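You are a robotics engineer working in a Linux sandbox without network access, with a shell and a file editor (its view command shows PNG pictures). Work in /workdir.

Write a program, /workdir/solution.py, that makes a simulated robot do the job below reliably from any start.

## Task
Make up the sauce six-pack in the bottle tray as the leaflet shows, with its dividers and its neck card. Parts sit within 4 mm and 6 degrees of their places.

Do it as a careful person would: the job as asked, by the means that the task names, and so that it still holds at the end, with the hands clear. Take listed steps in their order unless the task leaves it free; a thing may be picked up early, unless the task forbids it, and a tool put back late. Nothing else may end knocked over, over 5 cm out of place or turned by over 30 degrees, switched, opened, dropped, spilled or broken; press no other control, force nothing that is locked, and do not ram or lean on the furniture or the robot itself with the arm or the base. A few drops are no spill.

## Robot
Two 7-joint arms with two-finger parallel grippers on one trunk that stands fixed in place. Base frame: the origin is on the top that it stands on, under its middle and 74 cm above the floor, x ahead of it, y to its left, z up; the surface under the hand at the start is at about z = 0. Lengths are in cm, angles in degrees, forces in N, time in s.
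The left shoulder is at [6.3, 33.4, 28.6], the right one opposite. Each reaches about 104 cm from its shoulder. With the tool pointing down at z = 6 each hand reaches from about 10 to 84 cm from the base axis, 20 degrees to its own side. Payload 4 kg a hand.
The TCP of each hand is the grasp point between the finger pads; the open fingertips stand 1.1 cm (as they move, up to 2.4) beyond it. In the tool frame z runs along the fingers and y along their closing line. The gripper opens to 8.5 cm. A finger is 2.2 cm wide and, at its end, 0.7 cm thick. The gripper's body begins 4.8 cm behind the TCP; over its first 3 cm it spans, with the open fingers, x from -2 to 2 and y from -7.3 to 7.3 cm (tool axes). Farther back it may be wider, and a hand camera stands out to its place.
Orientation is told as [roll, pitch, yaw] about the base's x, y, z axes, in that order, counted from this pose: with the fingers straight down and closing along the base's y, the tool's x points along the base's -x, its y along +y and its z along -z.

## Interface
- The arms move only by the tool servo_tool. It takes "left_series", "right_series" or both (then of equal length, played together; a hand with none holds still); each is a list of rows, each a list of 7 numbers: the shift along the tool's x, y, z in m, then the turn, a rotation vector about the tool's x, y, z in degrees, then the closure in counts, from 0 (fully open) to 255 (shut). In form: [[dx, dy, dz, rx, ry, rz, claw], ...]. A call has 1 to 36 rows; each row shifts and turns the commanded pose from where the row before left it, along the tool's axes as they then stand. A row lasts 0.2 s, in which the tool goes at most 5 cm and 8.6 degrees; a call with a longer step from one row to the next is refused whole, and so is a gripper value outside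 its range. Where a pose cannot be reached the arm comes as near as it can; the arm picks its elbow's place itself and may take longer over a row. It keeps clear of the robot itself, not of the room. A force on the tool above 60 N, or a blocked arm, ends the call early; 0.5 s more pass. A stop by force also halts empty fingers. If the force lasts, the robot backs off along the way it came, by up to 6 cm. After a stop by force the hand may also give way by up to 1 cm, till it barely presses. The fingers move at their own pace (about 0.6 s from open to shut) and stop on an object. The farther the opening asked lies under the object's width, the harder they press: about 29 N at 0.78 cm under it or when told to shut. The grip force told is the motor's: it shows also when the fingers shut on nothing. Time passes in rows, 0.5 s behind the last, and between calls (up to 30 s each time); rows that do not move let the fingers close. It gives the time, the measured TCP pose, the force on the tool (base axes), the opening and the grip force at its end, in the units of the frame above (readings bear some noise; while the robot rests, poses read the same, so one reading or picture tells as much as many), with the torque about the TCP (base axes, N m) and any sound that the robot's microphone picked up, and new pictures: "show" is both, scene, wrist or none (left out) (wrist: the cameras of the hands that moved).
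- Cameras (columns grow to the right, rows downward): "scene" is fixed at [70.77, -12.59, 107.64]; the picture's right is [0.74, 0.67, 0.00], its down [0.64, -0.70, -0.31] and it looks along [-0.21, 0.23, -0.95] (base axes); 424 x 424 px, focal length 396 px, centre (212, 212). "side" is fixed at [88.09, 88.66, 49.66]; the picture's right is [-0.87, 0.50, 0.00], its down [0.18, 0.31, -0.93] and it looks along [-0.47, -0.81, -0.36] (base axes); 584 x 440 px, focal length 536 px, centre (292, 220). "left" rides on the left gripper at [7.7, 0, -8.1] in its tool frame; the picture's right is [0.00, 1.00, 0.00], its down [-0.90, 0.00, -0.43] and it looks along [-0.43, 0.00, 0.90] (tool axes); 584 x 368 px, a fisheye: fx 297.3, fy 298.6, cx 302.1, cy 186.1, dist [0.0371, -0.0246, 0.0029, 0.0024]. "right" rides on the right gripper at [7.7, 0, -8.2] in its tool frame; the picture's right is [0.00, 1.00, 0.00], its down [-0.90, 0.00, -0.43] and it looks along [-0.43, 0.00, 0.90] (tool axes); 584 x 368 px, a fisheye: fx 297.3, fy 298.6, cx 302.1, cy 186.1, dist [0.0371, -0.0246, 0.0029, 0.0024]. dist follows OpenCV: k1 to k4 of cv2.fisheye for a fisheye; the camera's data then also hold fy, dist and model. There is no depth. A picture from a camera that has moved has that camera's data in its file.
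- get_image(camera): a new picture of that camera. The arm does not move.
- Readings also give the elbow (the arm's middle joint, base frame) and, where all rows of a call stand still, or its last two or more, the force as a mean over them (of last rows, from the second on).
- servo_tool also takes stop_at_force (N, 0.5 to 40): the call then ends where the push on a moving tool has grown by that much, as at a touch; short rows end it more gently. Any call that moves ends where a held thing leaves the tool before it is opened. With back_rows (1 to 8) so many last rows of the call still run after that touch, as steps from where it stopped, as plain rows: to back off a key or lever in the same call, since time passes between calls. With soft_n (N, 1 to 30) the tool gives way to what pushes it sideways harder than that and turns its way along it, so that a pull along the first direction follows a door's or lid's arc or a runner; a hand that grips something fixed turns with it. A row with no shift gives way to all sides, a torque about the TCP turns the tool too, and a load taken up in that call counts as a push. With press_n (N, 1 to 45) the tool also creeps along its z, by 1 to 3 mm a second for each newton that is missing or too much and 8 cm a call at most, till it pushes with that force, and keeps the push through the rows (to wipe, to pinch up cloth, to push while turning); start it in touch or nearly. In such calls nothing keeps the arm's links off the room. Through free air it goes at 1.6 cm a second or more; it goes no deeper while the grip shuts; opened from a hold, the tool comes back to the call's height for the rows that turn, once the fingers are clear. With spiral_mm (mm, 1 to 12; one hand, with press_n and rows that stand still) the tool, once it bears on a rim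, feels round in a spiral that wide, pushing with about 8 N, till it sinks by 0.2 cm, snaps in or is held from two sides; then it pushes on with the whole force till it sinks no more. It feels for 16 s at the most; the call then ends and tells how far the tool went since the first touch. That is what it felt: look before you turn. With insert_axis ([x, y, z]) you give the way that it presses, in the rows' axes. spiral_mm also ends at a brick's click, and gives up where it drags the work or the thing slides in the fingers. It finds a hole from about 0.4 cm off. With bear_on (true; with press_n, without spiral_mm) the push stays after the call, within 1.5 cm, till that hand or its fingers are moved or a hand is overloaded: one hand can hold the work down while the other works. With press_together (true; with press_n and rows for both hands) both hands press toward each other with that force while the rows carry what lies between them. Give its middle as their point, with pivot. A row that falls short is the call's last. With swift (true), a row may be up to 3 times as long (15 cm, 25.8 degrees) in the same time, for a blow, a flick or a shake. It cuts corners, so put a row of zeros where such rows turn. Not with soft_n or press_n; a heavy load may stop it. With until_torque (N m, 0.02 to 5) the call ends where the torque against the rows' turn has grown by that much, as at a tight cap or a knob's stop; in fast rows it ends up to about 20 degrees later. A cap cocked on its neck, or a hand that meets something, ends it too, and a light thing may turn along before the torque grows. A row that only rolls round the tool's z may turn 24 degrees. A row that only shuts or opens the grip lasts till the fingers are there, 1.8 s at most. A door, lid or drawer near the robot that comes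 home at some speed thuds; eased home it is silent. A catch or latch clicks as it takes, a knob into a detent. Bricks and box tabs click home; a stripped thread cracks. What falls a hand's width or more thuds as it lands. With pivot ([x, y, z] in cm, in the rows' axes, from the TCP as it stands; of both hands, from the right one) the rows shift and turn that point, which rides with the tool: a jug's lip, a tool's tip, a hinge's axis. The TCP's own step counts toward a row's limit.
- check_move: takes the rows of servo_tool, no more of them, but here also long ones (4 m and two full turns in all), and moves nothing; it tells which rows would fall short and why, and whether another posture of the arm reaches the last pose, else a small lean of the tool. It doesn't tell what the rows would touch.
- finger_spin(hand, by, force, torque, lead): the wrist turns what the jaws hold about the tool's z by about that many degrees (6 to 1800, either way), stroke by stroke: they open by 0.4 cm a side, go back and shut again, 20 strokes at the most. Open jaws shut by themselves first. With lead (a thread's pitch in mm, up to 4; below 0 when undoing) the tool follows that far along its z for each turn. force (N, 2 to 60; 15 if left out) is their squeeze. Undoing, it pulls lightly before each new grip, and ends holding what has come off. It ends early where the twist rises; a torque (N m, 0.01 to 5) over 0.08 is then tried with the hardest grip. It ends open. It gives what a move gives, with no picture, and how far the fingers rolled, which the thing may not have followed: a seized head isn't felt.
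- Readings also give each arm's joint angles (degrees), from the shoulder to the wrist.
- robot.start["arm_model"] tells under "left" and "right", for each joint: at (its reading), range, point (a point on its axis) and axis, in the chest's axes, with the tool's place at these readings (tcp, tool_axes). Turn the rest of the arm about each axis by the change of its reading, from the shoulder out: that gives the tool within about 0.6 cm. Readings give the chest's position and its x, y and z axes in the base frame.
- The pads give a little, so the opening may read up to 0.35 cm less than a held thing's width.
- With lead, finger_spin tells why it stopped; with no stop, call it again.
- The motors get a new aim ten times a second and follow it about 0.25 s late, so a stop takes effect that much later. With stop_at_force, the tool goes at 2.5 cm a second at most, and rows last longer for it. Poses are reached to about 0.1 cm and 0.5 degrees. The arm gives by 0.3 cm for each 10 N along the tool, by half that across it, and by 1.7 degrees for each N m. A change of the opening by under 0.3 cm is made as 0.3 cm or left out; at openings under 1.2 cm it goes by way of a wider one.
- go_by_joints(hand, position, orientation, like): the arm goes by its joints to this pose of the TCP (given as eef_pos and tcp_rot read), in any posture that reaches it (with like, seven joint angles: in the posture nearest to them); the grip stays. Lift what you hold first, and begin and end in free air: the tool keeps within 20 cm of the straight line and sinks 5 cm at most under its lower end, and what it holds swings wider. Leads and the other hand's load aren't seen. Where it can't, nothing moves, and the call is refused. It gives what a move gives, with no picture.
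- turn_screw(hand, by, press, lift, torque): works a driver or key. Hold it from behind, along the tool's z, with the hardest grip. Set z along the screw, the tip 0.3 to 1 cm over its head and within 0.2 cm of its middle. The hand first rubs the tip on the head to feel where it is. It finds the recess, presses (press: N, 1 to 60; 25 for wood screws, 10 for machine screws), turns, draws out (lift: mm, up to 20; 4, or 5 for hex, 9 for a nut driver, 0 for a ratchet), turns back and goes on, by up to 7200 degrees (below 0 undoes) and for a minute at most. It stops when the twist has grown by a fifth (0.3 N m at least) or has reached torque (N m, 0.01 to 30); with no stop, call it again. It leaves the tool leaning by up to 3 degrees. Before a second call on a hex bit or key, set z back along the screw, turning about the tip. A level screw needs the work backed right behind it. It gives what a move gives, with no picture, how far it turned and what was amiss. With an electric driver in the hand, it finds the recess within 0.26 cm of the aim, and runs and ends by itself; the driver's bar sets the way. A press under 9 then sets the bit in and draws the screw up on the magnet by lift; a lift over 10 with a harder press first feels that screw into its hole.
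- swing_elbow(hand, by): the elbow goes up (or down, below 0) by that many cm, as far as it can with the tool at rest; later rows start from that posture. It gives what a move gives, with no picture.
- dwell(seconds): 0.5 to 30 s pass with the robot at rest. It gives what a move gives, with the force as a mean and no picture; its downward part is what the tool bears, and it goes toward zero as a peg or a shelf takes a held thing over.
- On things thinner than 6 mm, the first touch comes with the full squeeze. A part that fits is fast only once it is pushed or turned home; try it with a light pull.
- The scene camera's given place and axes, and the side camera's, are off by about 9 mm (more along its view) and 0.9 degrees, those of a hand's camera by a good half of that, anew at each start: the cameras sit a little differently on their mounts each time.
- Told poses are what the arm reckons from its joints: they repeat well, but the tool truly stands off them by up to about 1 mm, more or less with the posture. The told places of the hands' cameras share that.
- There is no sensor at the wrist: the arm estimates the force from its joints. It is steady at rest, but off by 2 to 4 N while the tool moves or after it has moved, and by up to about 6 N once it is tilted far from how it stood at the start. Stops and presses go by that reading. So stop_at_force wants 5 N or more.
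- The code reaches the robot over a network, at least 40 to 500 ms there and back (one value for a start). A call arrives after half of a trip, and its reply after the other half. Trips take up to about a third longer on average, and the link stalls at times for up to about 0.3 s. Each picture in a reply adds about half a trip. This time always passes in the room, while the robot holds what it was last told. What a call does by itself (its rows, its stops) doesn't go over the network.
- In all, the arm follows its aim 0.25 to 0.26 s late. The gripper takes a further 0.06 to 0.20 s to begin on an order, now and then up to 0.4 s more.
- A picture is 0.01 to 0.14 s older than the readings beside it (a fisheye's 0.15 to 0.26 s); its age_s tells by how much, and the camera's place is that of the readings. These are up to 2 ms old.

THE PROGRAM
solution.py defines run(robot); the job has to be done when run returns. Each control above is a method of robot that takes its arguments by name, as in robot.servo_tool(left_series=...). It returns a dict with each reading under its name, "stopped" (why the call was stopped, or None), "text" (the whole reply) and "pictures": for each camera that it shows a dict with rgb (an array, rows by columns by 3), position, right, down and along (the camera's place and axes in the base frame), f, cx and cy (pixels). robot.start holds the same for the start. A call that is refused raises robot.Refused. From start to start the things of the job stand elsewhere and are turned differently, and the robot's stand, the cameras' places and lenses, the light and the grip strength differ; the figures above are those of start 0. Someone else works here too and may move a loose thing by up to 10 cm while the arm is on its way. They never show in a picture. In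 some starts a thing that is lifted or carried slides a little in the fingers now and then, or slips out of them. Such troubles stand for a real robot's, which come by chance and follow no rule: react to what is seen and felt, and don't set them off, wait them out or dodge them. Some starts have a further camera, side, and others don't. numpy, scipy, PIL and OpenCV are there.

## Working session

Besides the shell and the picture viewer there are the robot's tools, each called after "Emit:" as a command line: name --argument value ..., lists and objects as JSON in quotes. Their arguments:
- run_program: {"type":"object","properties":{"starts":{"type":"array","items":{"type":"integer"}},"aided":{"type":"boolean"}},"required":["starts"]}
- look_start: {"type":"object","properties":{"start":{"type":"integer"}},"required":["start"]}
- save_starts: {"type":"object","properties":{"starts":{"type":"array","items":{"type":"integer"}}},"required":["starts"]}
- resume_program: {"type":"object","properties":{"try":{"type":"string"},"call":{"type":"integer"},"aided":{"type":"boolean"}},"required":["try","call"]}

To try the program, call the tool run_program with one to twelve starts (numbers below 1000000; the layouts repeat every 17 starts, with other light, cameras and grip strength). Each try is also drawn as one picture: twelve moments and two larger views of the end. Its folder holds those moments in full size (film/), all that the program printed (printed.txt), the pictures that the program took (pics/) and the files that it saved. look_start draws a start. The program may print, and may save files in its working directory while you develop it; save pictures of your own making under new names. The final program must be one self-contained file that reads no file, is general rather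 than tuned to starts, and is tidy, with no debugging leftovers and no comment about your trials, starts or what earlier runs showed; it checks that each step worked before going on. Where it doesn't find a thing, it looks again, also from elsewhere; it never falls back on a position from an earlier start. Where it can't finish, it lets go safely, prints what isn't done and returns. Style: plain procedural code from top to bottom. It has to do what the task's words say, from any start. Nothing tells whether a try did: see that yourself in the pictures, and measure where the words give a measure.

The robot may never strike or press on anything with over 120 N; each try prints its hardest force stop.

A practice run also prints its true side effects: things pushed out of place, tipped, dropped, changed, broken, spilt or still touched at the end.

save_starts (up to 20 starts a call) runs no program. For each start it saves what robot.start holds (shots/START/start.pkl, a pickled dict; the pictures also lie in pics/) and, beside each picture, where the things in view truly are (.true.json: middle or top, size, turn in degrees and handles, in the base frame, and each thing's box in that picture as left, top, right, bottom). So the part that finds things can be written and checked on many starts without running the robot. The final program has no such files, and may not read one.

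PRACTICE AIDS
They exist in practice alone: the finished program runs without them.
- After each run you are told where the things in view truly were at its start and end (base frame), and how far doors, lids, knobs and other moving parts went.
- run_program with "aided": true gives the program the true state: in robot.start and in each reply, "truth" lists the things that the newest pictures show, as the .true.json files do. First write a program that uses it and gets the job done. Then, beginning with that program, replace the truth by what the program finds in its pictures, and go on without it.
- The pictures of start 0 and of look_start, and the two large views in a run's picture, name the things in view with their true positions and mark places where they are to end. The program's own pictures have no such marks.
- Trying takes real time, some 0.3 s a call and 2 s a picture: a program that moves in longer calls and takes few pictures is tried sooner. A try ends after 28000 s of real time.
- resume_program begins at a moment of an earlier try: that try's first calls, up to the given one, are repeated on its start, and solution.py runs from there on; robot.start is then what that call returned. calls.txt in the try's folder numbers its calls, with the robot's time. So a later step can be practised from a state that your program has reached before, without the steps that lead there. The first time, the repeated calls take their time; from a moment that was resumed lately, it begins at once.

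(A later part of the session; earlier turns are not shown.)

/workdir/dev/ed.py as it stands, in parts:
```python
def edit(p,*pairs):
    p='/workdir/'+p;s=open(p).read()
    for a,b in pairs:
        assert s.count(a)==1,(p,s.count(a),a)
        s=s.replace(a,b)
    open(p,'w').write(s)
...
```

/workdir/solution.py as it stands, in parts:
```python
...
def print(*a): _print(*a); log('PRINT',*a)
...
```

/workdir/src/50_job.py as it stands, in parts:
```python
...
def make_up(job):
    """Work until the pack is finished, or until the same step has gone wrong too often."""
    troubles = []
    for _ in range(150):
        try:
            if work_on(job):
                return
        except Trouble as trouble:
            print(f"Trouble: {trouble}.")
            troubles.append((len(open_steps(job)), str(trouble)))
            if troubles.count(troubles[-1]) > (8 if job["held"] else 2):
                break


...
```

```bash
cd /workdir && cat src/30_vision.py
```

```text
# ---------------------------------------------------------------- pictures

DARK, TABLE, BROWN, PALE, GREEN, RED, YELLOW = range(7)
OWN_COLOURS = {"tray": (BROWN, RED), "rack": (BROWN,), "long": (PALE,), "short": (PALE,), "card": (PALE,),
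               "leaflet": (PALE,), "green": (GREEN,), "red": (RED,), "yellow": (YELLOW,)}
OTHER_COLOURS = {"tray": (), "rack": (), "long": (BROWN,), "short": (BROWN,), "card": (BROWN,), "leaflet": (),
                 "green": (PALE,), "red": (PALE,), "yellow": (PALE, BROWN)}


def colour_labels(rgb):
    hue, saturation, value = cv2.split(cv2.cvtColor(cv2.GaussianBlur(rgb, (0, 0), 0.6), cv2.COLOR_RGB2HSV))
    hue = (hue + 60) % 360 - 60
    table = (hue > 175) & (hue < 260) & (saturation > 0.3) & (value > 0.1)
    return np.select(
        [table, (value < 0.08) | ((value < 0.26) & (saturation < 0.5)), saturation < 0.35,
         (hue < 17) | (hue > 260), hue > 68, (hue > 33) & (saturation > 0.76 - 0.012 * (hue - 35)), saturation > 0.46],
        [TABLE, DARK, PALE, RED, GREEN, YELLOW, BROWN], PALE).astype(np.uint8)


def make_view(picture, mount, robot):
    """A picture with its colour labels. mount corrects its camera's told pose; robot are balls round the arms."""
    told = np.eye(4)
    told[:3, :3] = Rotation.from_matrix(np.array([picture[k] for k in ("right", "down", "along")]).T).as_matrix()
    told[:3, 3] = picture["position"]
    rgb = np.asarray(picture["rgb"], np.uint8)
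    labels = colour_labels(rgb / np.float32(255))
    optics = {"focal": (picture["f"], picture.get("fy", picture["f"])), "centre": (picture["cx"], picture["cy"]),
              "fisheye": tuple(picture["dist"]) if picture.get("model") == "fisheye" else None}
    return {"told": told, "mount": mount, "robot": robot, "rgb": rgb, "labels": labels, "layers": {},
            "plain": labels == TABLE, "depth": np.broadcast_to(np.inf, labels.shape),
            "rays": rays_of(labels.shape, **optics), **optics}


def lens(fisheye, angle):
    """How far from the picture's centre, in focal lengths, a ray at an angle to its axis shows."""
    return np.tan(angle) if fisheye is None else angle * np.polyval([*fisheye[::-1], 1], angle ** 2)


@functools.lru_cache(4)
def rays_of(shape, focal, centre, fisheye):
    """The direction of each pixel, row by row, in the camera's frame."""
    flat = (np.indices(shape)[::-1].reshape(2, -1).T - centre) / focal
    out = norm(flat)[:, None] + 1e-9
    angles = np.linspace(0, 1.5, 300)
    angle = np.interp(out, lens(fisheye, angles), angles)
    return np.c_[flat / out * np.sin(angle), np.cos(angle)].astype(np.float32)


def camera_pose(view):
    return view["told"] @ nudge(view["mount"])


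def pixels(view, local):
    """Where points in the camera's frame show in its picture."""
    flat, depth = local[..., :2], local[..., 2:]
    out = norm(flat)[..., None] + 1e-9
    return view["centre"] + view["focal"] * flat / out * lens(view["fisheye"], np.minimum(np.arctan2(out, depth), 1.5))


def project(view, points):
    return pixels(view, carry(inv(camera_pose(view)), points))


def sample(image, spots):
    """The values of an image at spots, and zero outside it."""
    height, width = image.shape
    u, v = np.moveaxis(np.rint(np.clip(spots, -1, 1e4)).astype(int), -1, 0)
    inside = (u >= 0) & (u < width) & (v >= 0) & (v < height)
    return np.where(inside, image[v * inside, u * inside], image.dtype.type(0))


def grown(mask, size):
    return cv2.dilate(mask.astype(np.uint8), np.ones((size, size), np.uint8)) > 0


# ---------------------------------------------------------------- what the known things explain

def cast_rays(rays, eye, kind):
    """The rays from an eye, given in a thing's frame, that meet the thing, and how far they go."""
    origin, depth = eye[:3, 3], np.full(len(rays), np.inf, np.float32)
    for corners, faces in faces_of(kind):
        toward = ((corners.mean(0) - origin) @ eye[:3, :3]).astype(np.float32)
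        near = np.flatnonzero(toward @ toward - (rays @ toward) ** 2 < norm(corners - corners.mean(0)).max() ** 2)
        for batch in np.array_split(near, len(near) // 10000 + 1):
            slope = rays[batch] @ (faces[:, :3] @ eye[:3, :3]).T + 1e-9
            reach = -(faces[:, :3] @ origin + faces[:, 3]) / slope
            enter, leave = np.where(slope < 0, reach, 0).max(1), np.where(slope > 0, reach, np.inf).min(1)
            if kind in HOLES:
                hits = origin + enter[:, None] * (rays[batch] @ eye[:3, :3].T)
                leave[norm(hits[:, None] - HOLE_CENTRES).min(1) < 1.55] = 0
            depth[batch] = np.minimum(depth[batch], np.where(enter < leave, enter, np.inf))
    met = np.flatnonzero(depth < np.inf)
    return met.astype(np.int32), depth[met].astype(np.float16)


def depth_of(view, thing):
    """The distance from the camera to a thing at each pixel, infinite beside it."""
    eye = (inv(thing["pose"]) @ camera_pose(view)).astype(np.float32)
    key = thing["kind"], eye.tobytes()
    if key not in view["layers"]:
        view["layers"][key] = cast_rays(view["rays"], eye, thing["kind"])
    depth = np.full(view["labels"].shape, np.inf, np.float32)
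    np.put(depth, *view["layers"][key])
    return depth


def in_scene(view, things, table_edge):
    """A view that knows the depth of some things, and which of its pixels are plainly theirs or the table's.

    Its clues are the labels of the explained and of the unexplained pixels, without fringes, robot and floor.
    """
    labels = view["labels"]
    table = labels == TABLE
    depth, shown = np.full(labels.shape, np.inf, np.float32), np.zeros_like(labels)
    for thing in things:
        layer = depth_of(view, thing)
        shown[layer < depth] = sum(1 << c for c in (OWN_COLOURS[thing["kind"]][0], *OTHER_COLOURS[thing["kind"]]))
        depth = np.minimum(depth, layer)
    telling = cv2.fillPoly(np.zeros_like(labels), [project(view, table_edge).astype(np.int32)], 1)
    for *centre, radius in view["robot"]:
        ring = centre + 0.8 * radius * np.array(list(itertools.product((-1, 0, 1), repeat=3)))
        if carry(inv(camera_pose(view)), ring)[:, 2].min() > 0:
            cv2.fillConvexPoly(telling, cv2.convexHull(project(view, ring).astype(np.int32)), 0)
    plain = table.copy()
    for label in range(BROWN, YELLOW + 1):
        plain |= (labels == label) & grown(shown >> label & 1, 5)
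    mute = (labels == DARK) | ((labels == PALE) & (telling == 0))
    plain &= ~mute
    strange = grown(~grown(plain | mute, 3), 3)
    clues = labels * (plain & ~grown(strange | mute, 4)), labels * strange
    return {**view, "depth": np.where(table, np.inf, depth), "plain": plain, "clues": clues}


def evidence(views, thing):
    """The areas of a thing, in square cm over all views, that show its colours and that show what is behind it."""
    kind = thing["kind"]
    harmless = (DARK, *OWN_COLOURS[kind], *(OTHER_COLOURS[kind] if kind in COLOURS else ()))
    support = against = 0.0
    for view in views:
        plain, strange = view["clues"]
        depth = depth_of(view, thing)
        front = depth < view["depth"]
        size = np.where(front, depth, 0) / view["focal"][0]
        inner = cv2.distanceTransform(front.astype(np.uint8), cv2.DIST_L2, 3) * size > 0.35
        support += np.sum(size[np.isin(strange, OWN_COLOURS[kind])] ** 2)
        against += np.sum(size[inner & ~np.isin(plain, harmless)] ** 2)
    return float(support), float(against)


# ---------------------------------------------------------------- outlines

def outline(view, kind, T):
    """Points along a thing's silhouette and a step outward from each, both in the thing's frame."""
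    eye = carry(inv(T), camera_pose(view)[:3, 3])
    pieces, holes = SHAPES[kind], HOLES.get(kind, [])
    sight = np.concatenate(pieces) - eye
    sight = (sight / norm(sight)[:, None]).mean(0)
    axes = np.linalg.svd(sight[None])[2][1:]

    def flatten(points):
        return (points - eye) @ axes.T / np.maximum((points - eye) @ sight, 1e-3)[:, None]

    hulls = [p[cv2.convexHull(1e3 * flatten(p).astype(np.float32), returnPoints=False)[:, 0]] for p in pieces + holes]
    sides = [np.roll(flatten(hull), -1, 0) - flatten(hull) for hull in hulls]
    normals = [side[:, ::-1] * (1, -1) / (norm(side)[:, None] + 1e-12) for side in sides]
    spacing = 1.5 if kind in DIVIDER_HALF else 3.0
    points, outward = [], []
    for i, hull in enumerate(hulls):
        along = np.roll(hull, -1, 0) - hull
        ends = np.r_[0, np.cumsum(norm(np.cross(along, hull - eye)) / norm(hull - eye) ** 2 * view["focal"][0])]
        marks = np.arange(spacing / 2, ends[-1], spacing)
        edge = np.searchsorted(ends, marks) - 1
        p = hull[edge] + along[edge] * ((marks - ends[edge]) / np.diff(ends)[edge])[:, None]
        across = np.cross(along[edge], p - eye)
        across *= (np.sign(np.sum(across * (normals[i][edge] @ axes), 1)) / (norm(across) + 1e-12))[:, None]
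        free = np.ones(len(p), bool)
        for k in range(i >= len(pieces), len(pieces)):
            if k != i:
                free &= ((flatten(p)[:, None] - flatten(hulls[k])) * normals[k]).sum(2).max(1) > 0.004
        points.append(p[free])
        outward.append(across[free] * (1 if i < len(pieces) else -1))
    return np.concatenate(points), np.concatenate(outward)


EDGE_BLOOM = 0.2


def find_edges(view, kind, spots, normals, reach):
    """How far along its normal each spot is from the nearest edge of such a thing, in pixels.

    It is infinite where the background shows that the edge is missing, and NaN where the picture doesn't tell.
    """
    steps = np.arange(-reach - 4, reach + 3)
    lines = spots[:, None] + normals[:, None] * steps[:, None]
    labels = sample(view["labels"], lines)
    own = np.isin(labels, OWN_COLOURS[kind])
    beyond = sample(view["plain"], lines) & ~own
    missing = beyond[:, reach + 2].copy()
    if kind in COLOURS:
        own |= (labels == PALE) & np.roll(labels == TABLE, -3, 1)
        beyond |= (labels == PALE) & ~own
    if kind in DIVIDER_HALF:
        own |= (labels == BROWN) & ~beyond
    own, beyond = (sliding_window_view(a, 7, 1) for a in (own, beyond))
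    edge = (own[..., :4].sum(2) > (kind == "card") * 3) & np.all(beyond[..., 3:] == (False, False, True, True), 2)
    offsets = steps[4:-2][np.argmin(np.where(edge, np.abs(steps[4:-2]), 1e3), 1)] + 0.0
    for _ in range(2):
        grid = spots[:, None] + normals[:, None] * (offsets[:, None] + np.linspace(-2, 2, 9))[..., None]
        profile = cv2.remap(view["rgb"], grid.astype(np.float32), None, cv2.INTER_LINEAR) / 255
        inner, outer = profile[:, 0], profile[:, -1]
        other = outer - inner * (np.sum(outer * inner, 1) / (np.sum(inner * inner, 1) + 1e-6))[:, None]
        share = np.sum(profile * other[:, None], 2) / (np.sum(other * other, 1) + 1e-6)[:, None]
        offsets = offsets + 2.25 - 0.5 * np.clip(share, 0, 1).sum(1)
    return np.where(edge.any(1), offsets - EDGE_BLOOM, np.where(missing, np.inf, np.nan))


def sightings(view, thing, reach):
    """Compare a thing's silhouette with a picture.

    Returns the misses in pixels, and how they change with a nudge of the thing and of the camera.
    """
    points, outward = outline(view, thing["kind"], thing["pose"])
    into = inv(camera_pose(view)) @ thing["pose"]
    local, outward_local = carry(into, points), outward @ into[:3, :3].T
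    spots = pixels(view, local)
    seen = (local[:, 2] > 1) & (norm(local) < sample(view["depth"], spots) + 0.5)
    if thing["kind"] in COLOURS:
        seen &= points[:, 2] > BOTTLE_SHOULDER  # The glass below mirrors what is around it.
    if not seen.any():
        return np.zeros(0), np.zeros((0, 6)), np.zeros((0, 6))
    points, local, spots, outward_local = points[seen], local[seen], spots[seen], outward_local[seen]
    tangent = pixels(view, local + 1e-3 * np.cross(outward_local, local) / norm(local)[:, None]) - spots
    normals = tangent[:, ::-1] * (1, -1) / (norm(tangent)[:, None] + 1e-12)
    gain = np.sum((pixels(view, local + 1e-3 * outward_local) - spots) * normals, 1) / 1e-3
    misses = find_edges(view, thing["kind"], spots, normals * np.sign(gain)[:, None], reach)
    pull = outward_local * np.abs(gain)[:, None]
    own_pull = pull @ into[:3, :3]
    return (misses, np.c_[own_pull, np.radians(np.cross(points, own_pull))],
            -np.c_[pull, np.radians(np.cross(local, pull))])


def doubt(*spreads, about=np.eye(4)):
    """The ways in which a pose may be off: shifts and turns of the frame about, as nudges of the thing."""
    return np.array([twist(about @ nudge(1e-3 * row) @ inv(about)) * 1e3 for row in np.diag(spreads)]).T


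# How far a camera may be off: on its mount, then still with the arm's posture or, if fixed, away from the tray.
MOUNT_DOUBT = np.array([0.5, 0.5, 1.0, 0.6, 0.6, 0.6])
POSTURE_DOUBT = np.array([0.04, 0.04, 0.04, 0.05, 0.05, 0.05])
FIXED_DOUBT = MOUNT_DOUBT / 2


def fit(views, things, doubts, reaches=(8, 4, 2), mounts=()):
    """Nudge things, and the given camera mounts, until the silhouettes lie on the pictures' edges."""
    state = np.concatenate([np.zeros(6 * len(things)), *[m / MOUNT_DOUBT for m in mounts], np.zeros(6 * len(views))])
    blocks = np.arange(len(state)).reshape(-1, 6)
    poses = [thing["pose"] for thing in things]
    for reach in reaches:
        rows, misses = [], []
        for (v, view), (t, thing) in itertools.product(enumerate(views), enumerate(things)):
            miss, by_thing, by_camera = sightings(view, thing, reach)
            row = np.zeros((len(miss), len(state)))
            row[:, blocks[t]] = by_thing @ doubts[t]
            row[:, blocks[v - len(views)]] = by_camera * (POSTURE_DOUBT if mounts or view["fisheye"] else FIXED_DOUBT)
            for m, mount in enumerate(mounts):
                if mount is view["mount"]:
                    row[:, blocks[len(things) + m]] = by_camera * MOUNT_DOUBT
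            rows.append(row[np.isfinite(miss)])
            misses.append(miss[np.isfinite(miss)])
        rows, misses = np.concatenate(rows), np.concatenate(misses)
        state[6 * (len(things) + len(mounts)):] = 0
        left = misses
        for scale in np.array([2, 1, 0.6, 0.4, 0.4]) * reach:
            weighted = rows.T / (1 + (left / scale) ** 2) ** 2 / (0.5 + 0.2 * reach) ** 2
            step = np.linalg.solve(weighted @ rows + np.eye(len(state)), weighted @ misses - state)
            left = misses - rows @ step
        state += step
        for t, thing in enumerate(things):
            thing["pose"] = poses[t] @ nudge(doubts[t] @ state[blocks[t]])
        for m, mount in enumerate(mounts):
            mount[:] = state[blocks[len(things) + m]] * MOUNT_DOUBT


def agreement(views, thing):
    """How many points of a thing's outline lie on edges, and their share of those that can be judged."""
    misses = np.concatenate([sightings(view, thing, 8)[0] for view in views])
    count = np.sum(np.abs(misses) < 1.8)
    return count, count / (np.sum(~np.isnan(misses)) + 3)


# ---------------------------------------------------------------- searching

CELL = 0.7
ROOM = ((-25, -75, 0), (100, 90, 28))


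@functools.lru_cache(None)
def probes(kind):
    """Points in a thing and points in the air beside its edges, from its middle."""
    corners = np.concatenate(SHAPES[kind])
    points = np.random.default_rng(0).uniform(corners.min(0) - 3, corners.max(0) + 3, (30000, 3))
    faces = [np.unique(ConvexHull(piece).equations.round(4), axis=0) for piece in SHAPES[kind]]
    outside = np.array([np.sort(points @ f[:, :3].T + f[:, 3], 1)[:, -2:] for f in faces])
    gap = outside[..., 1].min(0)
    body = gap < 0
    halo = points[(gap > 1.4) & np.any((outside[..., 1] < 2.4) & (outside[..., 0] > -0.4), 0)][:80]
    if kind in HOLES:
        body &= norm(points[:, None] - HOLE_CENTRES).min(1) > 1.8
        halo = np.r_[halo, np.repeat(HOLE_CENTRES, 8, 0)]
    return points[body][:80] - middle_of(kind), halo - middle_of(kind)


def tally(views, low, high):
    """For the cells of a box: in how many pictures each colour shows there, explained and unexplained."""
    marks = [np.arange(a, b, CELL, dtype=np.float32) for a, b in zip(low, high)]
    cells = np.stack(np.meshgrid(*marks, indexing="ij", copy=False), -1)
    counts = np.zeros((2, YELLOW + 1, *cells.shape[:3]), np.uint8)
    for view, row in itertools.product(views, range(len(cells))):
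        local = carry(inv(camera_pose(view)), cells[row])
        spots = pixels(view, local)
        in_sight = norm(local) < sample(view["depth"], spots) + CELL
        for count, labels in zip(counts, view["clues"]):
            labels = sample(labels, spots) * in_sight
            for label in range(TABLE, YELLOW + 1):
                count[label, row] += labels == label
    return {"cells": cells, "plain": counts[0], "strange": counts[1]}


def hopes(space, kind):
    """For each cell: how much it looks filled by a thing of a kind, and how much it looks empty."""
    own = OWN_COLOURS[kind]
    through = space["plain"].sum(0, np.float32) - sum(space["plain"][label] for label in own)
    seen = through + sum(space["strange"]) + 0.5
    filled = (sum(space["strange"][label] for label in own) - 2 * through) / seen
    return filled, np.minimum((2.5 * through + 0.25) / seen, 1)


def mean_over(space, values, middles, attitudes, points):
    """The mean of the cells' values under the points of a thing, for rows of its middles and attitudes."""
    spots = middles[:, None] + points @ np.swapaxes(attitudes, -1, -2) - space["cells"][0, 0, 0]
    i, j, k = np.moveaxis(np.clip(np.rint(spots / CELL).astype(int), 0, np.array(values.shape) - 1), -1, 0)
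    above = spots[..., 2] > -0.7
    return np.sum(values[i, j, k] * above, 1) / np.maximum(above.sum(1), 1)


def distinct(kind, found, count):
    """The best of some (score, middle, attitude), no two at one spot, as scores and poses."""
    best = []
    for score, middle, attitude in sorted(found, key=lambda entry: -entry[0]):
        if len(best) < count and all(norm(middle - carry(pose, middle_of(kind))) > 4 for _, pose in best):
            pose = frame(*(middle - attitude @ middle_of(kind)))
            pose[:3, :3] = attitude
            best.append((float(score), pose))
    return best


def search(space, kind, rests, count, allowed=True):
    """Where a thing best explains the colours seen, in one of some resting poses shifted over the table."""
    filled, empty = hopes(space, kind)
    body, halo = probes(kind)
    found = []
    for rest in rests:
        attitude, height = rest[:3, :3], carry(rest, middle_of(kind))[2]
        pivot = attitude @ body[np.argmin(norm(body))]
        layer = int((height + pivot[2]) / CELL + 0.5)
        middles = space["cells"][:, :, layer][(filled[:, :, layer] > 0.1) & allowed] - pivot
        middles[:, 2] = height
        middles = middles[np.argsort(-mean_over(space, filled, middles, attitude, body[:12]))[:1500]]
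        scores = mean_over(space, filled, middles, attitude, body) * mean_over(space, empty, middles, attitude, halo)
        found += [(scores[i], middles[i], attitude) for i in np.argsort(-scores)[:200 * (count - 1) + 1]]
    return distinct(kind, found, count)


def search_freely(space, kind, seed):
    """The same for any pose: a swarm of guesses closes in on the best one."""
    filled, empty = hopes(space, kind)
    body, halo = probes(kind)
    random = np.random.default_rng(seed)
    likely = space["cells"][uniform_filter(filled, 3) > 0.3]
    if not len(likely):
        return []
    middles, attitudes = random.choice(likely, 8000), Rotation.random(8000, seed).as_matrix()
    for spread in np.geomspace(1.5, 0.12, 14):
        sunk = np.minimum((middles[:, 2:] + attitudes[:, 2] @ body.T).min(1), 0)
        scores = sunk + mean_over(space, filled, middles, attitudes, body)
        scores = np.maximum(scores, 0) * mean_over(space, empty, middles, attitudes, halo)
        best = np.argsort(-scores)[:60]
        found = [(scores[best[0]], middles[best[0]], attitudes[best[0]])]
        steps = random.normal(0, spread, (1200, 6)) * (np.arange(1200) % 20 > 0)[:, None]
        middles = np.repeat(middles[best], 20, 0) + steps[:, :3]
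        attitudes = Rotation.from_rotvec(0.2 * steps[:, 3:]).as_matrix() @ np.repeat(attitudes[best], 20, 0)
    return distinct(kind, found, 1)


def table_edge_in(views):
    """Points round the table, a little inside its edge."""
    spots = np.stack(np.meshgrid(*[np.arange(a, b, CELL) for a, b in zip(ROOM[0], (*ROOM[1][:2], CELL))]), -1)[:, :, 0]
    labels = np.array([sample(view["labels"], project(view, spots)) for view in views])
    bare = grown(~grown((labels == TABLE).sum(0) <= 0.4 * (labels != DARK).sum(0), 9), 9)
    if not bare.any():
        raise Trouble("the table is not to be seen")
    patches = cv2.connectedComponents(bare.astype(np.uint8))[1][bare]
    sizes = np.bincount(patches)
    middle, sides, angle = cv2.minAreaRect(spots[bare][sizes[patches] > 0.1 * sizes.max(), :2].astype(np.float32))
    corners = cv2.boxPoints((middle, (sides[0] - 4, sides[1] - 4), angle))
    edge = np.concatenate([np.linspace(a, b, int(norm(b - a) / 3) + 1, endpoint=False)
                           for a, b in zip(corners, np.roll(corners, -1, 0))])
    return np.c_[edge, np.zeros(len(edge))]


def inside_edge(table_edge, points):
    """How far points are inside the table's edge."""
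    faces = ConvexHull(table_edge[:, :2]).equations
    return -(points[..., :2] @ faces[:, :2].T + faces[:, 2]).max(-1)
```

```bash
cd /workdir && cat src/40_plan.py
```

```text
# ---------------------------------------------------------------- obstacles

def solids_of(thing):
    """The room that a thing takes up."""
    kind, T = thing["kind"], thing["pose"]
    if thing["lost"]:
        height, radius = (27, 35) if kind == "leaflet" else (14, 15)
        return [solid(upright(T, 0), (0, 0), (0, 0), (0, height), radius)]
    if kind in COLOURS:
        return [solid(T, (0, 0), (0, 0), (0, z), r) for z, r in ((8.6, BOTTLE_RADIUS), (BOTTLE_HEIGHT, CAP_RADIUS))]
    if kind in DIVIDER_HALF:
        half = DIVIDER_HALF[kind]
        return [solid(T, (-half, half), (-0.15, 0.15), (0, DIVIDER_HEIGHT))]
    if kind == "card":
        x, y, z = NECK_CARD
        return [solid(T, (-x, x), (-y, y), (0, 0.3)), solid(T, (-5, 5), (-0.15, 0.15), (0, z))]
    if kind == "tray":
        x, y, z = TRAY
        walls = [solid(T, (-x, x), sorted((s * y, s * (y - 0.3))), (0, z)) for s in (-1, 1)]
        walls += [solid(T, sorted((s * x, s * (x - 0.3))), (-y, y), (0, z)) for s in (-1, 1)]
        x, y, z = TRAY_FRAME
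        return walls + [solid(T, (-x, x), (-y, y), (0, z))]
    if kind == "rack":
        x, y, z = RACK
        sides = [-y, *(groove + s * PLY for groove in RACK_GROOVES for s in (-1, 1)), y]
        ribs = [solid(T, (-x, x), span, (-z, z)) for span in zip(sides[::2], sides[1::2])]
        return ribs + [solid(T, (-x, x), (-y, y), (-z, RACK_FLOOR))]
    board = T @ LEAFLET_BOARD
    return [solid(board, (-21.6, 21.6), (-0.3, 3), (-1, 8)), solid(board, (-22, 22), (-0.7, 3), (8, 31.3)),
            solid(T, (-21.6, 21.6), (-1, 10), (0, 13)), solid(T, (-21.6, 21.6), (-9, 0), (0, 1))]


def solids_except(job, *left_out):
    return [s for thing in job["things"] if not any(thing is t for t in left_out) for s in solids_of(thing)]


def outline_points(kind):
    """Points over the outside of a part, in its frame."""
    if kind in COLOURS:
        return lathe((BOTTLE_RADIUS, 0), (BOTTLE_RADIUS, 3.8), (BOTTLE_RADIUS, 7.7), (CAP_RADIUS, BOTTLE_HEIGHT))[::3]
    if kind == "card":
        x, y, _ = NECK_CARD
        return np.array([(a, b, 0) for a in np.linspace(-x, x, 8) for b in np.linspace(-y, y, 5)])
    half = DIVIDER_HALF[kind]
    return np.array([(a, 0, z) for a in np.linspace(-half, half, 9) for z in (0, 2.9, DIVIDER_HEIGHT)])


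# ---------------------------------------------------------------- grips

LIFT = 7.5
PARTED = 3.0
OVER_RACK = RACK[2] + 0.3
LEANS = (0, -10, 10, -20, 20, -30, 30, -40, 40, -48, 48)


def stands(part):
    return lean_of(part["pose"]) < 12


def is_perched(part):
    """Whether a fallen part is too high up to be resting on the table."""
    return centre_of(part)[2] > 3.2


def is_over_tray(job, part):
    return np.all(np.abs(carry(inv(job["tray"]["pose"]), centre_of(part))[:2]) < TRAY[:2])


def grip_at(spot, lean, widths, cost, beyond=0.9, roll=0, spin=0):
    """A tool pose in the frame of a part, with the part's width there and the openings that take and free it."""
    return {"tool": frame(*spot, roll=roll) @ frame(yaw=spin, pitch=lean) @ DOWN @ frame(z=-beyond), "cost": cost,
            **dict(zip(("width", "around", "release"), widths))}


@functools.lru_cache(None)
def usual_grips(kind):
    """The grips from above by which a part goes into the tray. The hand may lean along its pads."""
    if kind in COLOURS:
        return [grip_at((0, 0, 11.95), lean, (2.6, 5.0, 3.5), 0) for lean in LEANS]
    if kind == "card":
        return [grip_at((x, 0, NECK_CARD[2] - 0.7), lean, (PLY, 3.0, 1.2), 0.3 * abs(x), 1.2)
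                for lean in LEANS for x in (0, -2.4, 2.4)]
    return [grip_at((x, 0, DIVIDER_HEIGHT - 1.1), lean, (PLY, 2.6, 1.5), 0.3 * abs(x))
            for lean in LEANS for x in ((0, -4.8, 4.8) if kind == "long" else (-2.2, 2.2))]


@functools.lru_cache(None)
def rescue_grips(kind):
    """The grips for a part that has fallen over."""
    plate, sides = (PLY, 2.0, 2.0), (-1, 1)
    if kind in COLOURS:
        spans = [(5.8, (4.6, 7.0, 6.5), 0), (5.8, (4.6, 5.4, 5.4), 2), (2.5, (4.6, 5.6, 5.6), 3),
                 (12.0, (2.6, 3.4, 3.4), 20)]
        grips = [grip_at((0, 0, height), s * lean, widths, cost)
                 for height, widths, cost in spans for lean in (25, 45, 55, 70, 90, 115, 145) for s in sides]
    elif kind == "card":
        grips = [grip_at((x, -s * (NECK_CARD[1] - 0.2), 0.15), lean, plate, 1, 0.9, 90 * s)
                 for x in (-PITCH / 2, PITCH / 2) for s in sides for lean in (0, -30, 30)]
    else:
        body = DIVIDER_HALF[kind] - 0.9
        spans = [(7.4, 0.9, 0, 2), (7.2, 1.75, 0, 3), (6.4, 1.75, 0, 5)]
        spans += [(7.2, 1.2, s * lean, 4) for s in sides for lean in (25, 50)]
        grips = [grip_at((x, 0, DIVIDER_HEIGHT / 2), lean, (DIVIDER_HEIGHT, around, around), cost, beyond, 90 * s)
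                 for x in (0, 1.6 - body, body - 1.6) for s in sides for around, beyond, lean, cost in spans]
        grips += [grip_at((s * (body - 0.6), 0, z), s * lean, plate, 1)
                  for s in sides for z, lean in ((4.4, 65), (4.4, 90), (1.6, 90), (1.6, 125))]
        grips += [grip_at((s * x, 0, z), s * lean, plate, 2, 1.4)
                  for s in sides for x, z in ((body + 0.2, 4.4), (body - 0.7, 1.6)) for lean in (0, 20, 35, 50)]
        grips += [grip_at((x, 0, 0.8), lean, plate, 1) for x in (2 - body, body - 2) for lean in (150, 180, 210)]
    own = solids_of({"kind": kind, "pose": frame(), "lost": False})
    balls = [placed_balls(grip["tool"][None], hand_balls(grip["around"]))[0] for grip in grips]
    return [grip for grip, b in zip(grips, balls) if np.all(distance_to(own, b[:, :3], table=False) > b[:, 3])]


def drag_grips(part):
    """Ways to set the parted fingertips on a lying part, or beside a divider to push it.

    On a divider the pads lie across its slots, in which they would wedge.
    """
    parted, tips, leans = (PARTED,) * 3, finger_reach(PARTED) + 0.2, (0, -15, 15)
    if part["kind"] in COLOURS:
        return [grip_at((0, 0, 4), s * (90 + lean), parted, 0, tips + 2.05) for s in (-1, 1) for lean in leans]
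    end, side = DIVIDER_HALF[part["kind"]], DIVIDER_HEIGHT / 2
    top = centre_of(part)[2] + 0.15 + 2.2 * norm(part["pose"][:2, 1])
    spots = [((end + gap, y, 0), spin, 0) for y in (0, -1, 1) for gap, spin in ((1.7, 0), (2.9, 90))]
    spots += [((0, side + 1.7, 0), 90, 0), ((0, side + 2.9, 0), 0, 0)]
    if is_perched(part):
        spots = [((end + 2.9, y, OVER_RACK), 90, abs(y)) for y in (0, -0.6, 0.6, -1.2, 1.2)]
    spots += [((x, 0, top), spin, 30 + abs(x)) for x in (0, -3, 3) for spin in (0, 50, -50)]
    return [{**grip_at(spot, lean, parted, cost, tips + 0.02 * abs(lean), 0, spin + half_turn),
             "hovers": spot[2] == OVER_RACK}
            for spot, spin, cost in spots for lean in leans for half_turn in (0, 180)]


def drag_frame(part):
    """The frame of those grips: a bottle's own, or one on the table under the middle of a divider."""
    return part["pose"] if part["kind"] in COLOURS else frame(*centre_of(part)[:2], 0, yaw_of(part["pose"]))


def grips_for(part):
    kind = part["kind"]
    if stands(part):
        return usual_grips(kind)
    return rescue_grips(kind) + (usual_grips(kind) if kind not in COLOURS or lean_of(part["pose"]) < 45 else [])


def likenesses(kind, T):
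    """The turns that leave a part at a pose looking the same. A fallen bottle's first one has y level."""
    if kind not in COLOURS:
        return [frame(), frame(yaw=180)]
    first, step = (0, 30) if lean_of(T) < 1 else (np.degrees(np.arctan2(T[2, 1], T[2, 0])), 15)
    return [frame(yaw=first + yaw) for yaw in range(0, 360, step)]


def options(job, hand, part, T, grips, opening, height=LIFT, other=None):
    """Ways to reach a part at the pose T, each with the joint angles from which the hand goes in."""
    other = rest_posture(job, other_hand(hand)) if other is None else other
    found = []
    for width, wide in sorted({(grip["width"], grip[opening]) for grip in grips}):
        room = surroundings(job, hand, wide, solids_except(job, part), other=other)
        pairs = [(grip, turn) for turn in likenesses(part["kind"], T) for grip in grips
                 if (grip["width"], grip[opening]) == (width, wide)]
        goals = np.array([T @ turn @ grip["tool"] for grip, turn in pairs])
        shut = np.flatnonzero(ball_room(room["solids"], placed_balls(goals, hand_balls(width))) > 0)
        tilt = 180 - lean_of(goals)
        awkward = (tilt / 28) ** 2 + 0.25 * (tilt > 3) + 4 * np.abs(goals[:, 2, 1])
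        q, index, cost = strokes(room, goals[shut], height)
        found += [{"hand": hand, "q": angles, "grip": pairs[i][0], "turn": pairs[i][1], "cost": c + awkward[i]}
                  for angles, i, c in zip(q, shut[index], cost)]
    return found


def tool_at(pose, way):
    return pose @ way["turn"] @ way["grip"]["tool"]


def grips_in(ways):
    return list({id(way["grip"]): way["grip"] for way in ways}.values())


def pairings(job, part, place, takes, puts):
    """Transfers made of a way to take a part and a way to put it with the same grip, best first."""
    plans = []
    for grip in grips_in(puts):
        firsts, seconds = ([way for way in ways if way["grip"] is grip] for ways in (takes, puts))
        if not firsts:
            continue
        hand = firsts[0]["hand"]
        q, r = (np.array([way["q"] for way in ways]) for ways in (firsts, seconds))
        cost = np.add.outer(*[[way["cost"] for way in ways] for ways in (firsts, seconds)]) + grip["cost"]
        cost += 0.15 * travel(joints(job, hand), q)[:, None] + 0.4 * travel(q[:, None], r) + (hand != job["busy"])
        for i in np.argsort(cost.min(1))[:3]:
            plans.append({"part": part, "hand": hand, "grip": grip, "place": place, "cost": cost[i].min(),
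                          "take": firsts[i], "put": seconds[cost[i].argmin()], "onward": None})
    return sorted(plans, key=lambda plan: plan["cost"])


def burden(plan):
    """The points of a held part in the tool frame, and the direction there that has to stay upright."""
    into = inv(plan["grip"]["tool"])
    level = stands(plan["part"]) and lean_of(plan["place"]) < 1
    return {"load": carry(into, outline_points(plan["part"]["kind"])), "keep": into[:3, 2] if level else None}


def cheapest(plans):
    return min(filter(None, plans), key=lambda plan: plan["cost"], default=None)


def first_passable(job, plans):
    """The best of some plans that has a free way to its part, and from there to its place."""
    for plan in sorted(plans, key=lambda plan: plan["cost"])[:6]:
        hand, grip, held = plan["hand"], plan["grip"], burden(plan)
        other = rest_posture(job, other_hand(hand))
        empty = surroundings(job, hand, grip["around"], solids_except(job), other=other)
        laden = surroundings(job, hand, grip["width"], solids_except(job, plan["part"]), held["load"], other)
        if (route(empty, joints(job, hand), plan["take"]["q"])
                and route(laden, plan["take"]["q"], plan["put"]["q"], held["keep"])):
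            return plan
    return None


def ways_to_take(job, part):
    return {hand: options(job, hand, part, part["pose"], grips_for(part), "around") for hand in HANDS}


def plan_direct(job, part, takes, place):
    """A transfer by one arm."""
    plans = []
    for hand in HANDS:
        puts = options(job, hand, part, place, grips_in(takes[hand]), "release")
        plans += pairings(job, part, place, takes[hand], puts)
    return first_passable(job, plans)


def gets_away(job, plan, catch):
    """Whether the hand that holds a part out can draw back and go to rest once the other has taken it."""
    giver = plan["hand"]
    holding, _ = track(job["arms"][catch["hand"]], catch["q"][None], tool_at(plan["place"], catch)[None], 6)
    room = surroundings(job, giver, plan["grip"]["around"], solids_except(job, plan["part"]), other=holding[0])
    back = tool_at(plan["place"], plan["put"]) @ frame(z=-LIFT)
    q, reached = track(room["arm"], plan["put"]["q"][None], back[None], 6)
    return reached[0] and clearance(room, q)[0] > 0 and route(room, q[0], rest_posture(job, giver))


def plan_handover(job, part, takes, place):
    """A transfer in which one hand holds a fallen part out, so that the other can take it by its top."""
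    spots = np.array(list(itertools.product((40, 30, 50, 60), (0, -15, 15, -30, 30), (13, 20, 30, 40))), float)
    spots = spots[distance_to(solids_except(job, part), spots, table=False) > 10]
    spots = spots[np.argsort(norm((spots - (40, 0, 0)) * (1, 1, 1.5)))]
    puts = {hand: options(job, hand, part, place, usual_grips(part["kind"]), "release") for hand in HANDS}
    givers = [hand for hand in HANDS if takes[hand] and puts[other_hand(hand)]]
    for spot, yaw, giver in itertools.product(spots[:30], (0, 40, -40), givers):
        taker = other_hand(giver)
        pose = frame(*spot, yaw, roll=45 if giver == "left" else -45)
        offers = options(job, giver, part, pose, grips_in(takes[giver]), "around", 0)
        for plan in pairings(job, part, pose, takes[giver], offers)[:8:2]:
            catches = options(job, taker, part, pose, grips_in(puts[taker]), "around", other=plan["put"]["q"])
            onward = pairings(job, part, place, [way for way in catches if way["cost"] < 9], puts[taker])
            onward = first_passable(job, [rest for rest in onward[:6] if gets_away(job, plan, rest["take"])])
            if onward and first_passable(job, [plan]):
                return {**plan, "onward": onward}
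    return None


def free_spots(job, part):
    """Bare places on the table where a part can be set down, the handiest first."""
    spots = np.array([(x, y, 1.0) for x in range(0, 80, 5) for y in range(-60, 61, 5)])
    gaps = distance_to(solids_except(job, part) + job["fixed"], spots, table=False)
    reach = norm(outline_points(part["kind"])[:, :2]).max()
    good = (gaps > max(reach + 2, 7)) & (inside_edge(job["edge"], spots) > reach + 3)
    cost = norm(spots - centre_of(part)) + 0.5 * norm(spots - job["tray"]["pose"][:3, 3]) - 4 * np.minimum(gaps, 14)
    chosen = []
    for spot in spots[good][np.argsort(cost[good])]:
        if all(norm(spot - other) > 9 for other in chosen):
            chosen.append(spot)
    return [frame(x, y, 0, yaw_of(job["tray"]["pose"])) for x, y, _ in chosen]


def lying(kind, yaw):
    """The pose of a bottle or divider that lies on the table with its middle over the origin."""
    attitude = frame(z=BOTTLE_RADIUS, pitch=-90) if kind in COLOURS else frame(z=0.15, roll=90)
    return frame(yaw=yaw) @ attitude @ frame(*-middle_of(kind))


def detours_for(job, part, takes, place, detours):
    """Transfers to free spots from which a part gets on to its place."""
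    kind, pose = part["kind"], part["pose"]
    spots = free_spots(job, part)[:10]
    rests = [(spot, 0) for spot in spots if kind not in DIVIDER_HALF or lean_of(pose) < 75]
    if detours > 1 and kind != "card" and not stands(part):
        rests += [(spot @ lying(kind, yaw), int(kind in COLOURS)) for spot in spots[:5] for yaw in (0, 90, 180, 270)]
    for rest, further in rests:
        plan = plan_direct(job, part, takes, rest)
        part["pose"] = rest
        rest_of_way = plan and plan_for(job, part, place, further)
        part["pose"] = pose
        if rest_of_way:
            yield {**plan, "cost": plan["cost"] + rest_of_way["cost"] + 2}


def plan_for(job, part, place, detours=2):
    """The next transfer on a part's way to a place: straight there, by both hands or by way of a free spot."""
    takes = ways_to_take(job, part)
    if not any(takes.values()):
        return None
    plan = plan_direct(job, part, takes, place)
    if not plan and part["kind"] not in COLOURS and not stands(part):
        plan = plan_handover(job, part, takes, place)
    if detours and (not plan or plan["cost"] > 20):
        plan = cheapest([plan, *itertools.islice(detours_for(job, part, takes, place, detours), 2 * detours - 1)])
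    return plan


def plan_clearing(job, part):
    """A transfer that moves away a loose part which keeps the hands from another."""
    neighbours = [thing for thing in loose_parts(job) if thing is not part and thing["kind"] not in DIVIDER_HALF]
    for neighbour in sorted(neighbours, key=lambda thing: norm(centre_of(thing) - centre_of(part))):
        takes = ways_to_take(job, neighbour) if norm(centre_of(neighbour) - centre_of(part)) < 16 else None
        for spot in free_spots(job, neighbour)[:10] if takes else []:
            plan = norm(spot[:3, 3] - centre_of(part)) > 20 and plan_direct(job, neighbour, takes, spot)
            if plan:
                return plan
    return None


def drag_shifts(job, part):
    """The shifts that are open to a fallen part, and how much room it gains with each.

    A perched divider is only slid along until an end stands out, for choice with its middle still over the rack.
    """
    lengths, step = ((2, 3.5), 180) if is_perched(part) else ((3, 6, 10, 16), 10)
    yaws = yaw_of(drag_frame(part)) + np.arange(0, 360, step)
    shifts = np.array([length * frame(yaw=yaw)[:3, 0] for length in lengths for yaw in yaws])
    points = shifts[:, None, None] * np.linspace(0, 1, 11)[:, None, None]
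    points = points + carry(part["pose"], outline_points(part["kind"]))
    whole_tray = solid(job["tray"]["pose"], *[(-half, half) for half in TRAY])
    gaps = distance_to([whole_tray, *solids_except(job, part), *job["fixed"]], points, table=False)
    freedom = np.minimum(gaps, 5).mean(2) + np.minimum(gaps, 3).min(2)
    good = gaps.min((1, 2)) > min(gaps[0, 0].min(), 0.5) - (0.1 if part["kind"] in COLOURS else 0.4)
    good &= inside_edge(job["edge"], points[:, -1]).min(1) > 2
    gains = freedom[:, -1] - freedom[:, 0] - 0.05 * norm(shifts)
    if is_perched(part):
        gains -= 5 * (np.abs(carry(inv(job["rack"]["pose"]), centre_of(part) + shifts)[:, 0]) > RACK[0])
    return list(zip(shifts[good], gains[good]))


def drags_for(job, part):
    """The slides over the table that a hand can give a lying part, the most useful first."""
    T, shifts, plans = drag_frame(part), drag_shifts(job, part), []
    for hand in HANDS:
        ways = options(job, hand, part, T, drag_grips(part), "around")
        if not ways:
            continue
        room = surroundings(job, hand, PARTED, solids_except(job, part), other=rest_posture(job, other_hand(hand)))
        starts, goals = np.array([way["q"] for way in ways]), np.array([tool_at(T, way) for way in ways])
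        costs = np.array([way["cost"] + way["grip"]["cost"] for way in ways])
        inward = (centre_of(part) - goals[:, :3, 3] - finger_reach(PARTED) * goals[:, :3, 2]) * (1, 1, 0)
        for shift, gain in shifts:
            suited = np.flatnonzero((norm(inward) < 3.5) | (inward @ shift > 0.95 * norm(inward) * norm(shift)))
            suited = suited[np.argsort(costs[suited])[:40]]
            q, cost = starts[suited], costs[suited]
            for share in np.linspace(0, 1, 6) if len(suited) else []:
                q, reached = track(room["arm"], q, frame(*share * shift) @ goals[suited])
                cost[~reached | (clearance(room, q) < 0.1) | (joint_room(room["arm"], q).min(1) < 0.05)] = np.inf
            if np.isfinite(cost).any():
                way = ways[suited[cost.argmin()]]
                plans.append({"part": part, "hand": hand, "grip": way["grip"], "take": way, "put": None,
                              "shift": shift, "gain": gain, "cost": 0.03 * cost.min() - gain})
    return sorted(plans, key=lambda plan: plan["cost"])


def dragged(job, part, shift):
    """The pose of a part after a slide. A divider falls flat where there is room for that."""
    if part["kind"] in DIVIDER_HALF:
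        flat = frame(*shift) @ drag_frame(part) @ lying(part["kind"], 0)
        if distance_to(solids_except(job, part), carry(flat, outline_points(part["kind"])), table=False).min() > 0:
            return flat
    return frame(*shift) @ part["pose"]


def plan_drag(job, part):
    """A slide that brings a lying part to where it can be gripped, or at least into the open.

    On the table a part lags behind the fingers, so a slide is preferred of which a share will do.
    """
    fallen = not stands(part) and (part["kind"] in DIVIDER_HALF or part["kind"] in COLOURS and not is_perched(part))
    if not fallen or is_over_tray(job, part) or not job["drags"]:
        return None
    plans, pose = drags_for(job, part), part["pose"]
    for share, plan in itertools.product((1,) if is_perched(part) else (0.6, 1), plans):
        part["pose"] = dragged(job, part, share * plan["shift"])
        takes = sum(ways_to_take(job, part).values(), [])
        part["pose"] = pose
        if sum(way["cost"] + way["grip"]["cost"] < 10 for way in takes) > 3:
            return plan
    return next((plan for plan in plans if plan["gain"] > 0.1), None)


def places(job):
    return [(kind, job["tray"]["pose"] @ frame(*offset)) for kind, offset in STEPS]


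def sits_at(thing, kind, place):
    off = inv(place) @ thing["pose"]
    square = lean_of(off) < 6 and (kind in COLOURS or abs(off[1, 0]) < 0.1)
    return thing["kind"] == kind and not thing["lost"] and norm(off[:3, 3]) < 0.55 and square


def open_steps(job):
    return [step for step in places(job) if not any(sits_at(thing, *step) for thing in job["things"])]


def is_seated(job, thing):
    return any(sits_at(thing, *step) for step in places(job))


def loose_parts(job):
    return [thing for thing in job["things"]
            if thing["kind"] not in ("tray", "rack", "leaflet") and not is_seated(job, thing)]


def plan_step(job, kind, place):
    """The next move toward a step of the leaflet. What has fallen on the tray, or fallen over, comes first."""
    parts = [part for part in loose_parts(job) if part["kind"] == kind]
    chosen = [part for part in parts if is_over_tray(job, part)] or parts
    plans = list(filter(None, (plan_for(job, part, place) for part in chosen)))
    handy = [plan for plan in plans if plan["cost"] < 28]
    plan = (cheapest(plan for plan in handy if not stands(plan["part"])) or cheapest(handy)
            or next(filter(None, (plan_drag(job, part) for part in chosen)), None) or cheapest(plans)
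            or next(filter(None, (plan_clearing(job, part) for part in chosen)), None))
    if not plan:
        for part in parts:
            part["lost"] = True
        raise Trouble(f"no arm can bring the {NAMES[kind]} to its place")
    return plan


# ---------------------------------------------------------------- going and looking

CAMERA = frame(7.7, 0, -8.15)
CAMERA_SIGHT = frame(pitch=-16.5)[:3, 2]


def way_to(job, hand, q, solids, load=None, keep=None):
    return route(surroundings(job, hand, opening_of(job, hand), solids, load), joints(job, hand), q, keep)


def go(job, hand, q, solids, load=None, keep=None):
    """Bring an arm to a posture through free air."""
    for _ in range(2):
        way = way_to(job, hand, q, solids, load, keep)
        if way is None:
            raise Trouble(f"the {hand} arm finds no free way")
        stopped = follow(job, hand, way)
        if stopped != "another posture":
            break
    if stopped:
        raise Trouble(f"the {hand} arm did not arrive ({stopped})")


def make_way(job, hand):
    """Put the other arm to rest, so that this one can work. If this one is in its way, it goes to rest first."""
    other, solids = other_hand(hand), solids_except(job)
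    rest = rest_posture(job, other)
    if np.abs(joints(job, other) - rest).max() > np.radians(15):
        if hand not in job["held"] and not way_to(job, other, rest, solids):
            go(job, hand, rest_posture(job, hand), solids)
        go(job, other, rest, solids)
    job["busy"] = hand


def robot_balls(job, camera):
    """Balls round all of the robot that a camera may see."""
    balls = [(0, 0, 1.5, 7), (0, 0, 7, 7), *[(-0.22 * z, 0, 11 + z, 6) for z in range(0, 72, 6)]]
    for hand, arm in job["arms"].items():
        tool, points, _ = forward(arm, joints(job, hand)[None])
        fingers = [(0, s * (opening_of(job, hand) / 2 + 0.5), z, 1.6) for s in (-1, 1) for z in (1, -1, -3)]
        body = [(0, 0, -z, r) for z, r in ((3, 8), (12, 10), (22, 5), (31, 5.5))]
        balls += [*[(*arm["point"][0, :2], z, 5.5) for z in (4, 11, 18)], *link_balls(points)[0],
                  *placed_balls(tool, np.array(fingers if hand == camera else body, float))[0]]
    return balls


def view_of(job, camera, picture):
    return make_view(picture, job["mounts"].setdefault(camera, np.zeros(6)), robot_balls(job, camera))


def look(job, camera):
    if camera in HANDS:
        time.sleep(PICTURE_AGE)
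    return view_of(job, camera, job["robot"].get_image(camera=camera)["pictures"][camera])


def look_round(job, hand, target, distances, count, solids, leans=(0, 15, -15)):
    """Views of a target through a hand's camera, from as different sides as the arm reaches."""
    goals, costs = [], []
    for distance, yaw, lean in itertools.product(distances, range(0, 360, 30), leans):
        goals.append(frame(*target, yaw, lean) @ DOWN @ frame(*(-distance * CAMERA_SIGHT)) @ inv(CAMERA))
        costs.append(((lean - leans[0]) / 20) ** 2 + abs(distance - distances[0]) / 8)
    q, index, cost = strokes(surroundings(job, hand, opening_of(job, hand), solids), goals, 0, least=1.5)
    cost, sides = cost + np.array(costs)[index], np.array(goals)[index, :3, 0]
    views = []
    for _ in range(count + 2 if len(q) else 0):
        i = np.argmin(cost + 0.5 * travel(joints(job, hand), q))
        cost += 3 * np.maximum(sides @ sides[i], 0) ** 2
        if way_to(job, hand, q[i], solids):
            go(job, hand, q[i], solids)
            views.append(look(job, hand))
        if len(views) == count:
            break
    return views


def look_aside(job, hand):
    """A view from beside the hand's place, where the faces of a divider under it show. The hand stays there."""
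    solids = solids_except(job)
    room = surroundings(job, hand, opening_of(job, hand), solids)
    goals = np.array([raised(job["aim"][hand] @ frame(y=y), z) for z in (2, 6, 11) for y in (9, -9, 6, -6)])
    q, reached = track(room["arm"], np.tile(joints(job, hand), (len(goals), 1)), goals, 6)
    for posture in q[reached & (joint_room(room["arm"], q).min(1) > 0.05) & (clearance(room, q) > 1.5)]:
        if way_to(job, hand, posture, solids):
            go(job, hand, posture, solids)
            return [look(job, hand)]
    return []
```

```bash
cd /workdir && python - <<'E'
import sys; sys.path.insert(0,'dev')
from ed import edit
edit('src/50_job.py',
 ('''        except Trouble as trouble:
            print(f"Trouble: {trouble}.")
            troubles.append''','''        except (Trouble, job["robot"].Refused) as trouble:
            print(f"Trouble: {trouble}.")
            troubles.append'''),
 ('''    except Trouble as trouble:
        print(f"Nothing is done''','''    except (Trouble, robot.Refused) as trouble:
        print(f"Nothing is done'''))
E
./build.sh && python dev/tidy.py; rm -rf tmp/src_v12; cp -r src tmp/src_v12; cp solution.py tmp/solution_v12.py; grep -n -i -E "truth|start[0-9]|trial|debug|open\(|pickle" solution.py
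```

```text
2128 solution.py
unused ['run'] dups []
undefined ['about']
["# The leaflet's steps: the part, and its place in the tray (x, y, z, yaw).", '# Each kind of thing as a camera sees it: a union of convex pieces, less its holes.', '        seen &= points[:, 2] > BOTTLE_SHOULDER  # The glass below mirrors what is around it.', "# How far a camera may be off: on its mount, then still with the arm's posture or, if fixed, away from the tray.", '# Where to try next when a part meets a rim: shifts along and across the pads.', '# How far a part may have slid down in the fingers. A stop higher above its place than that is a rim.', '# The fingertips reach this much deeper for a divider that they take edge to edge, so as not to pass over it.']
```

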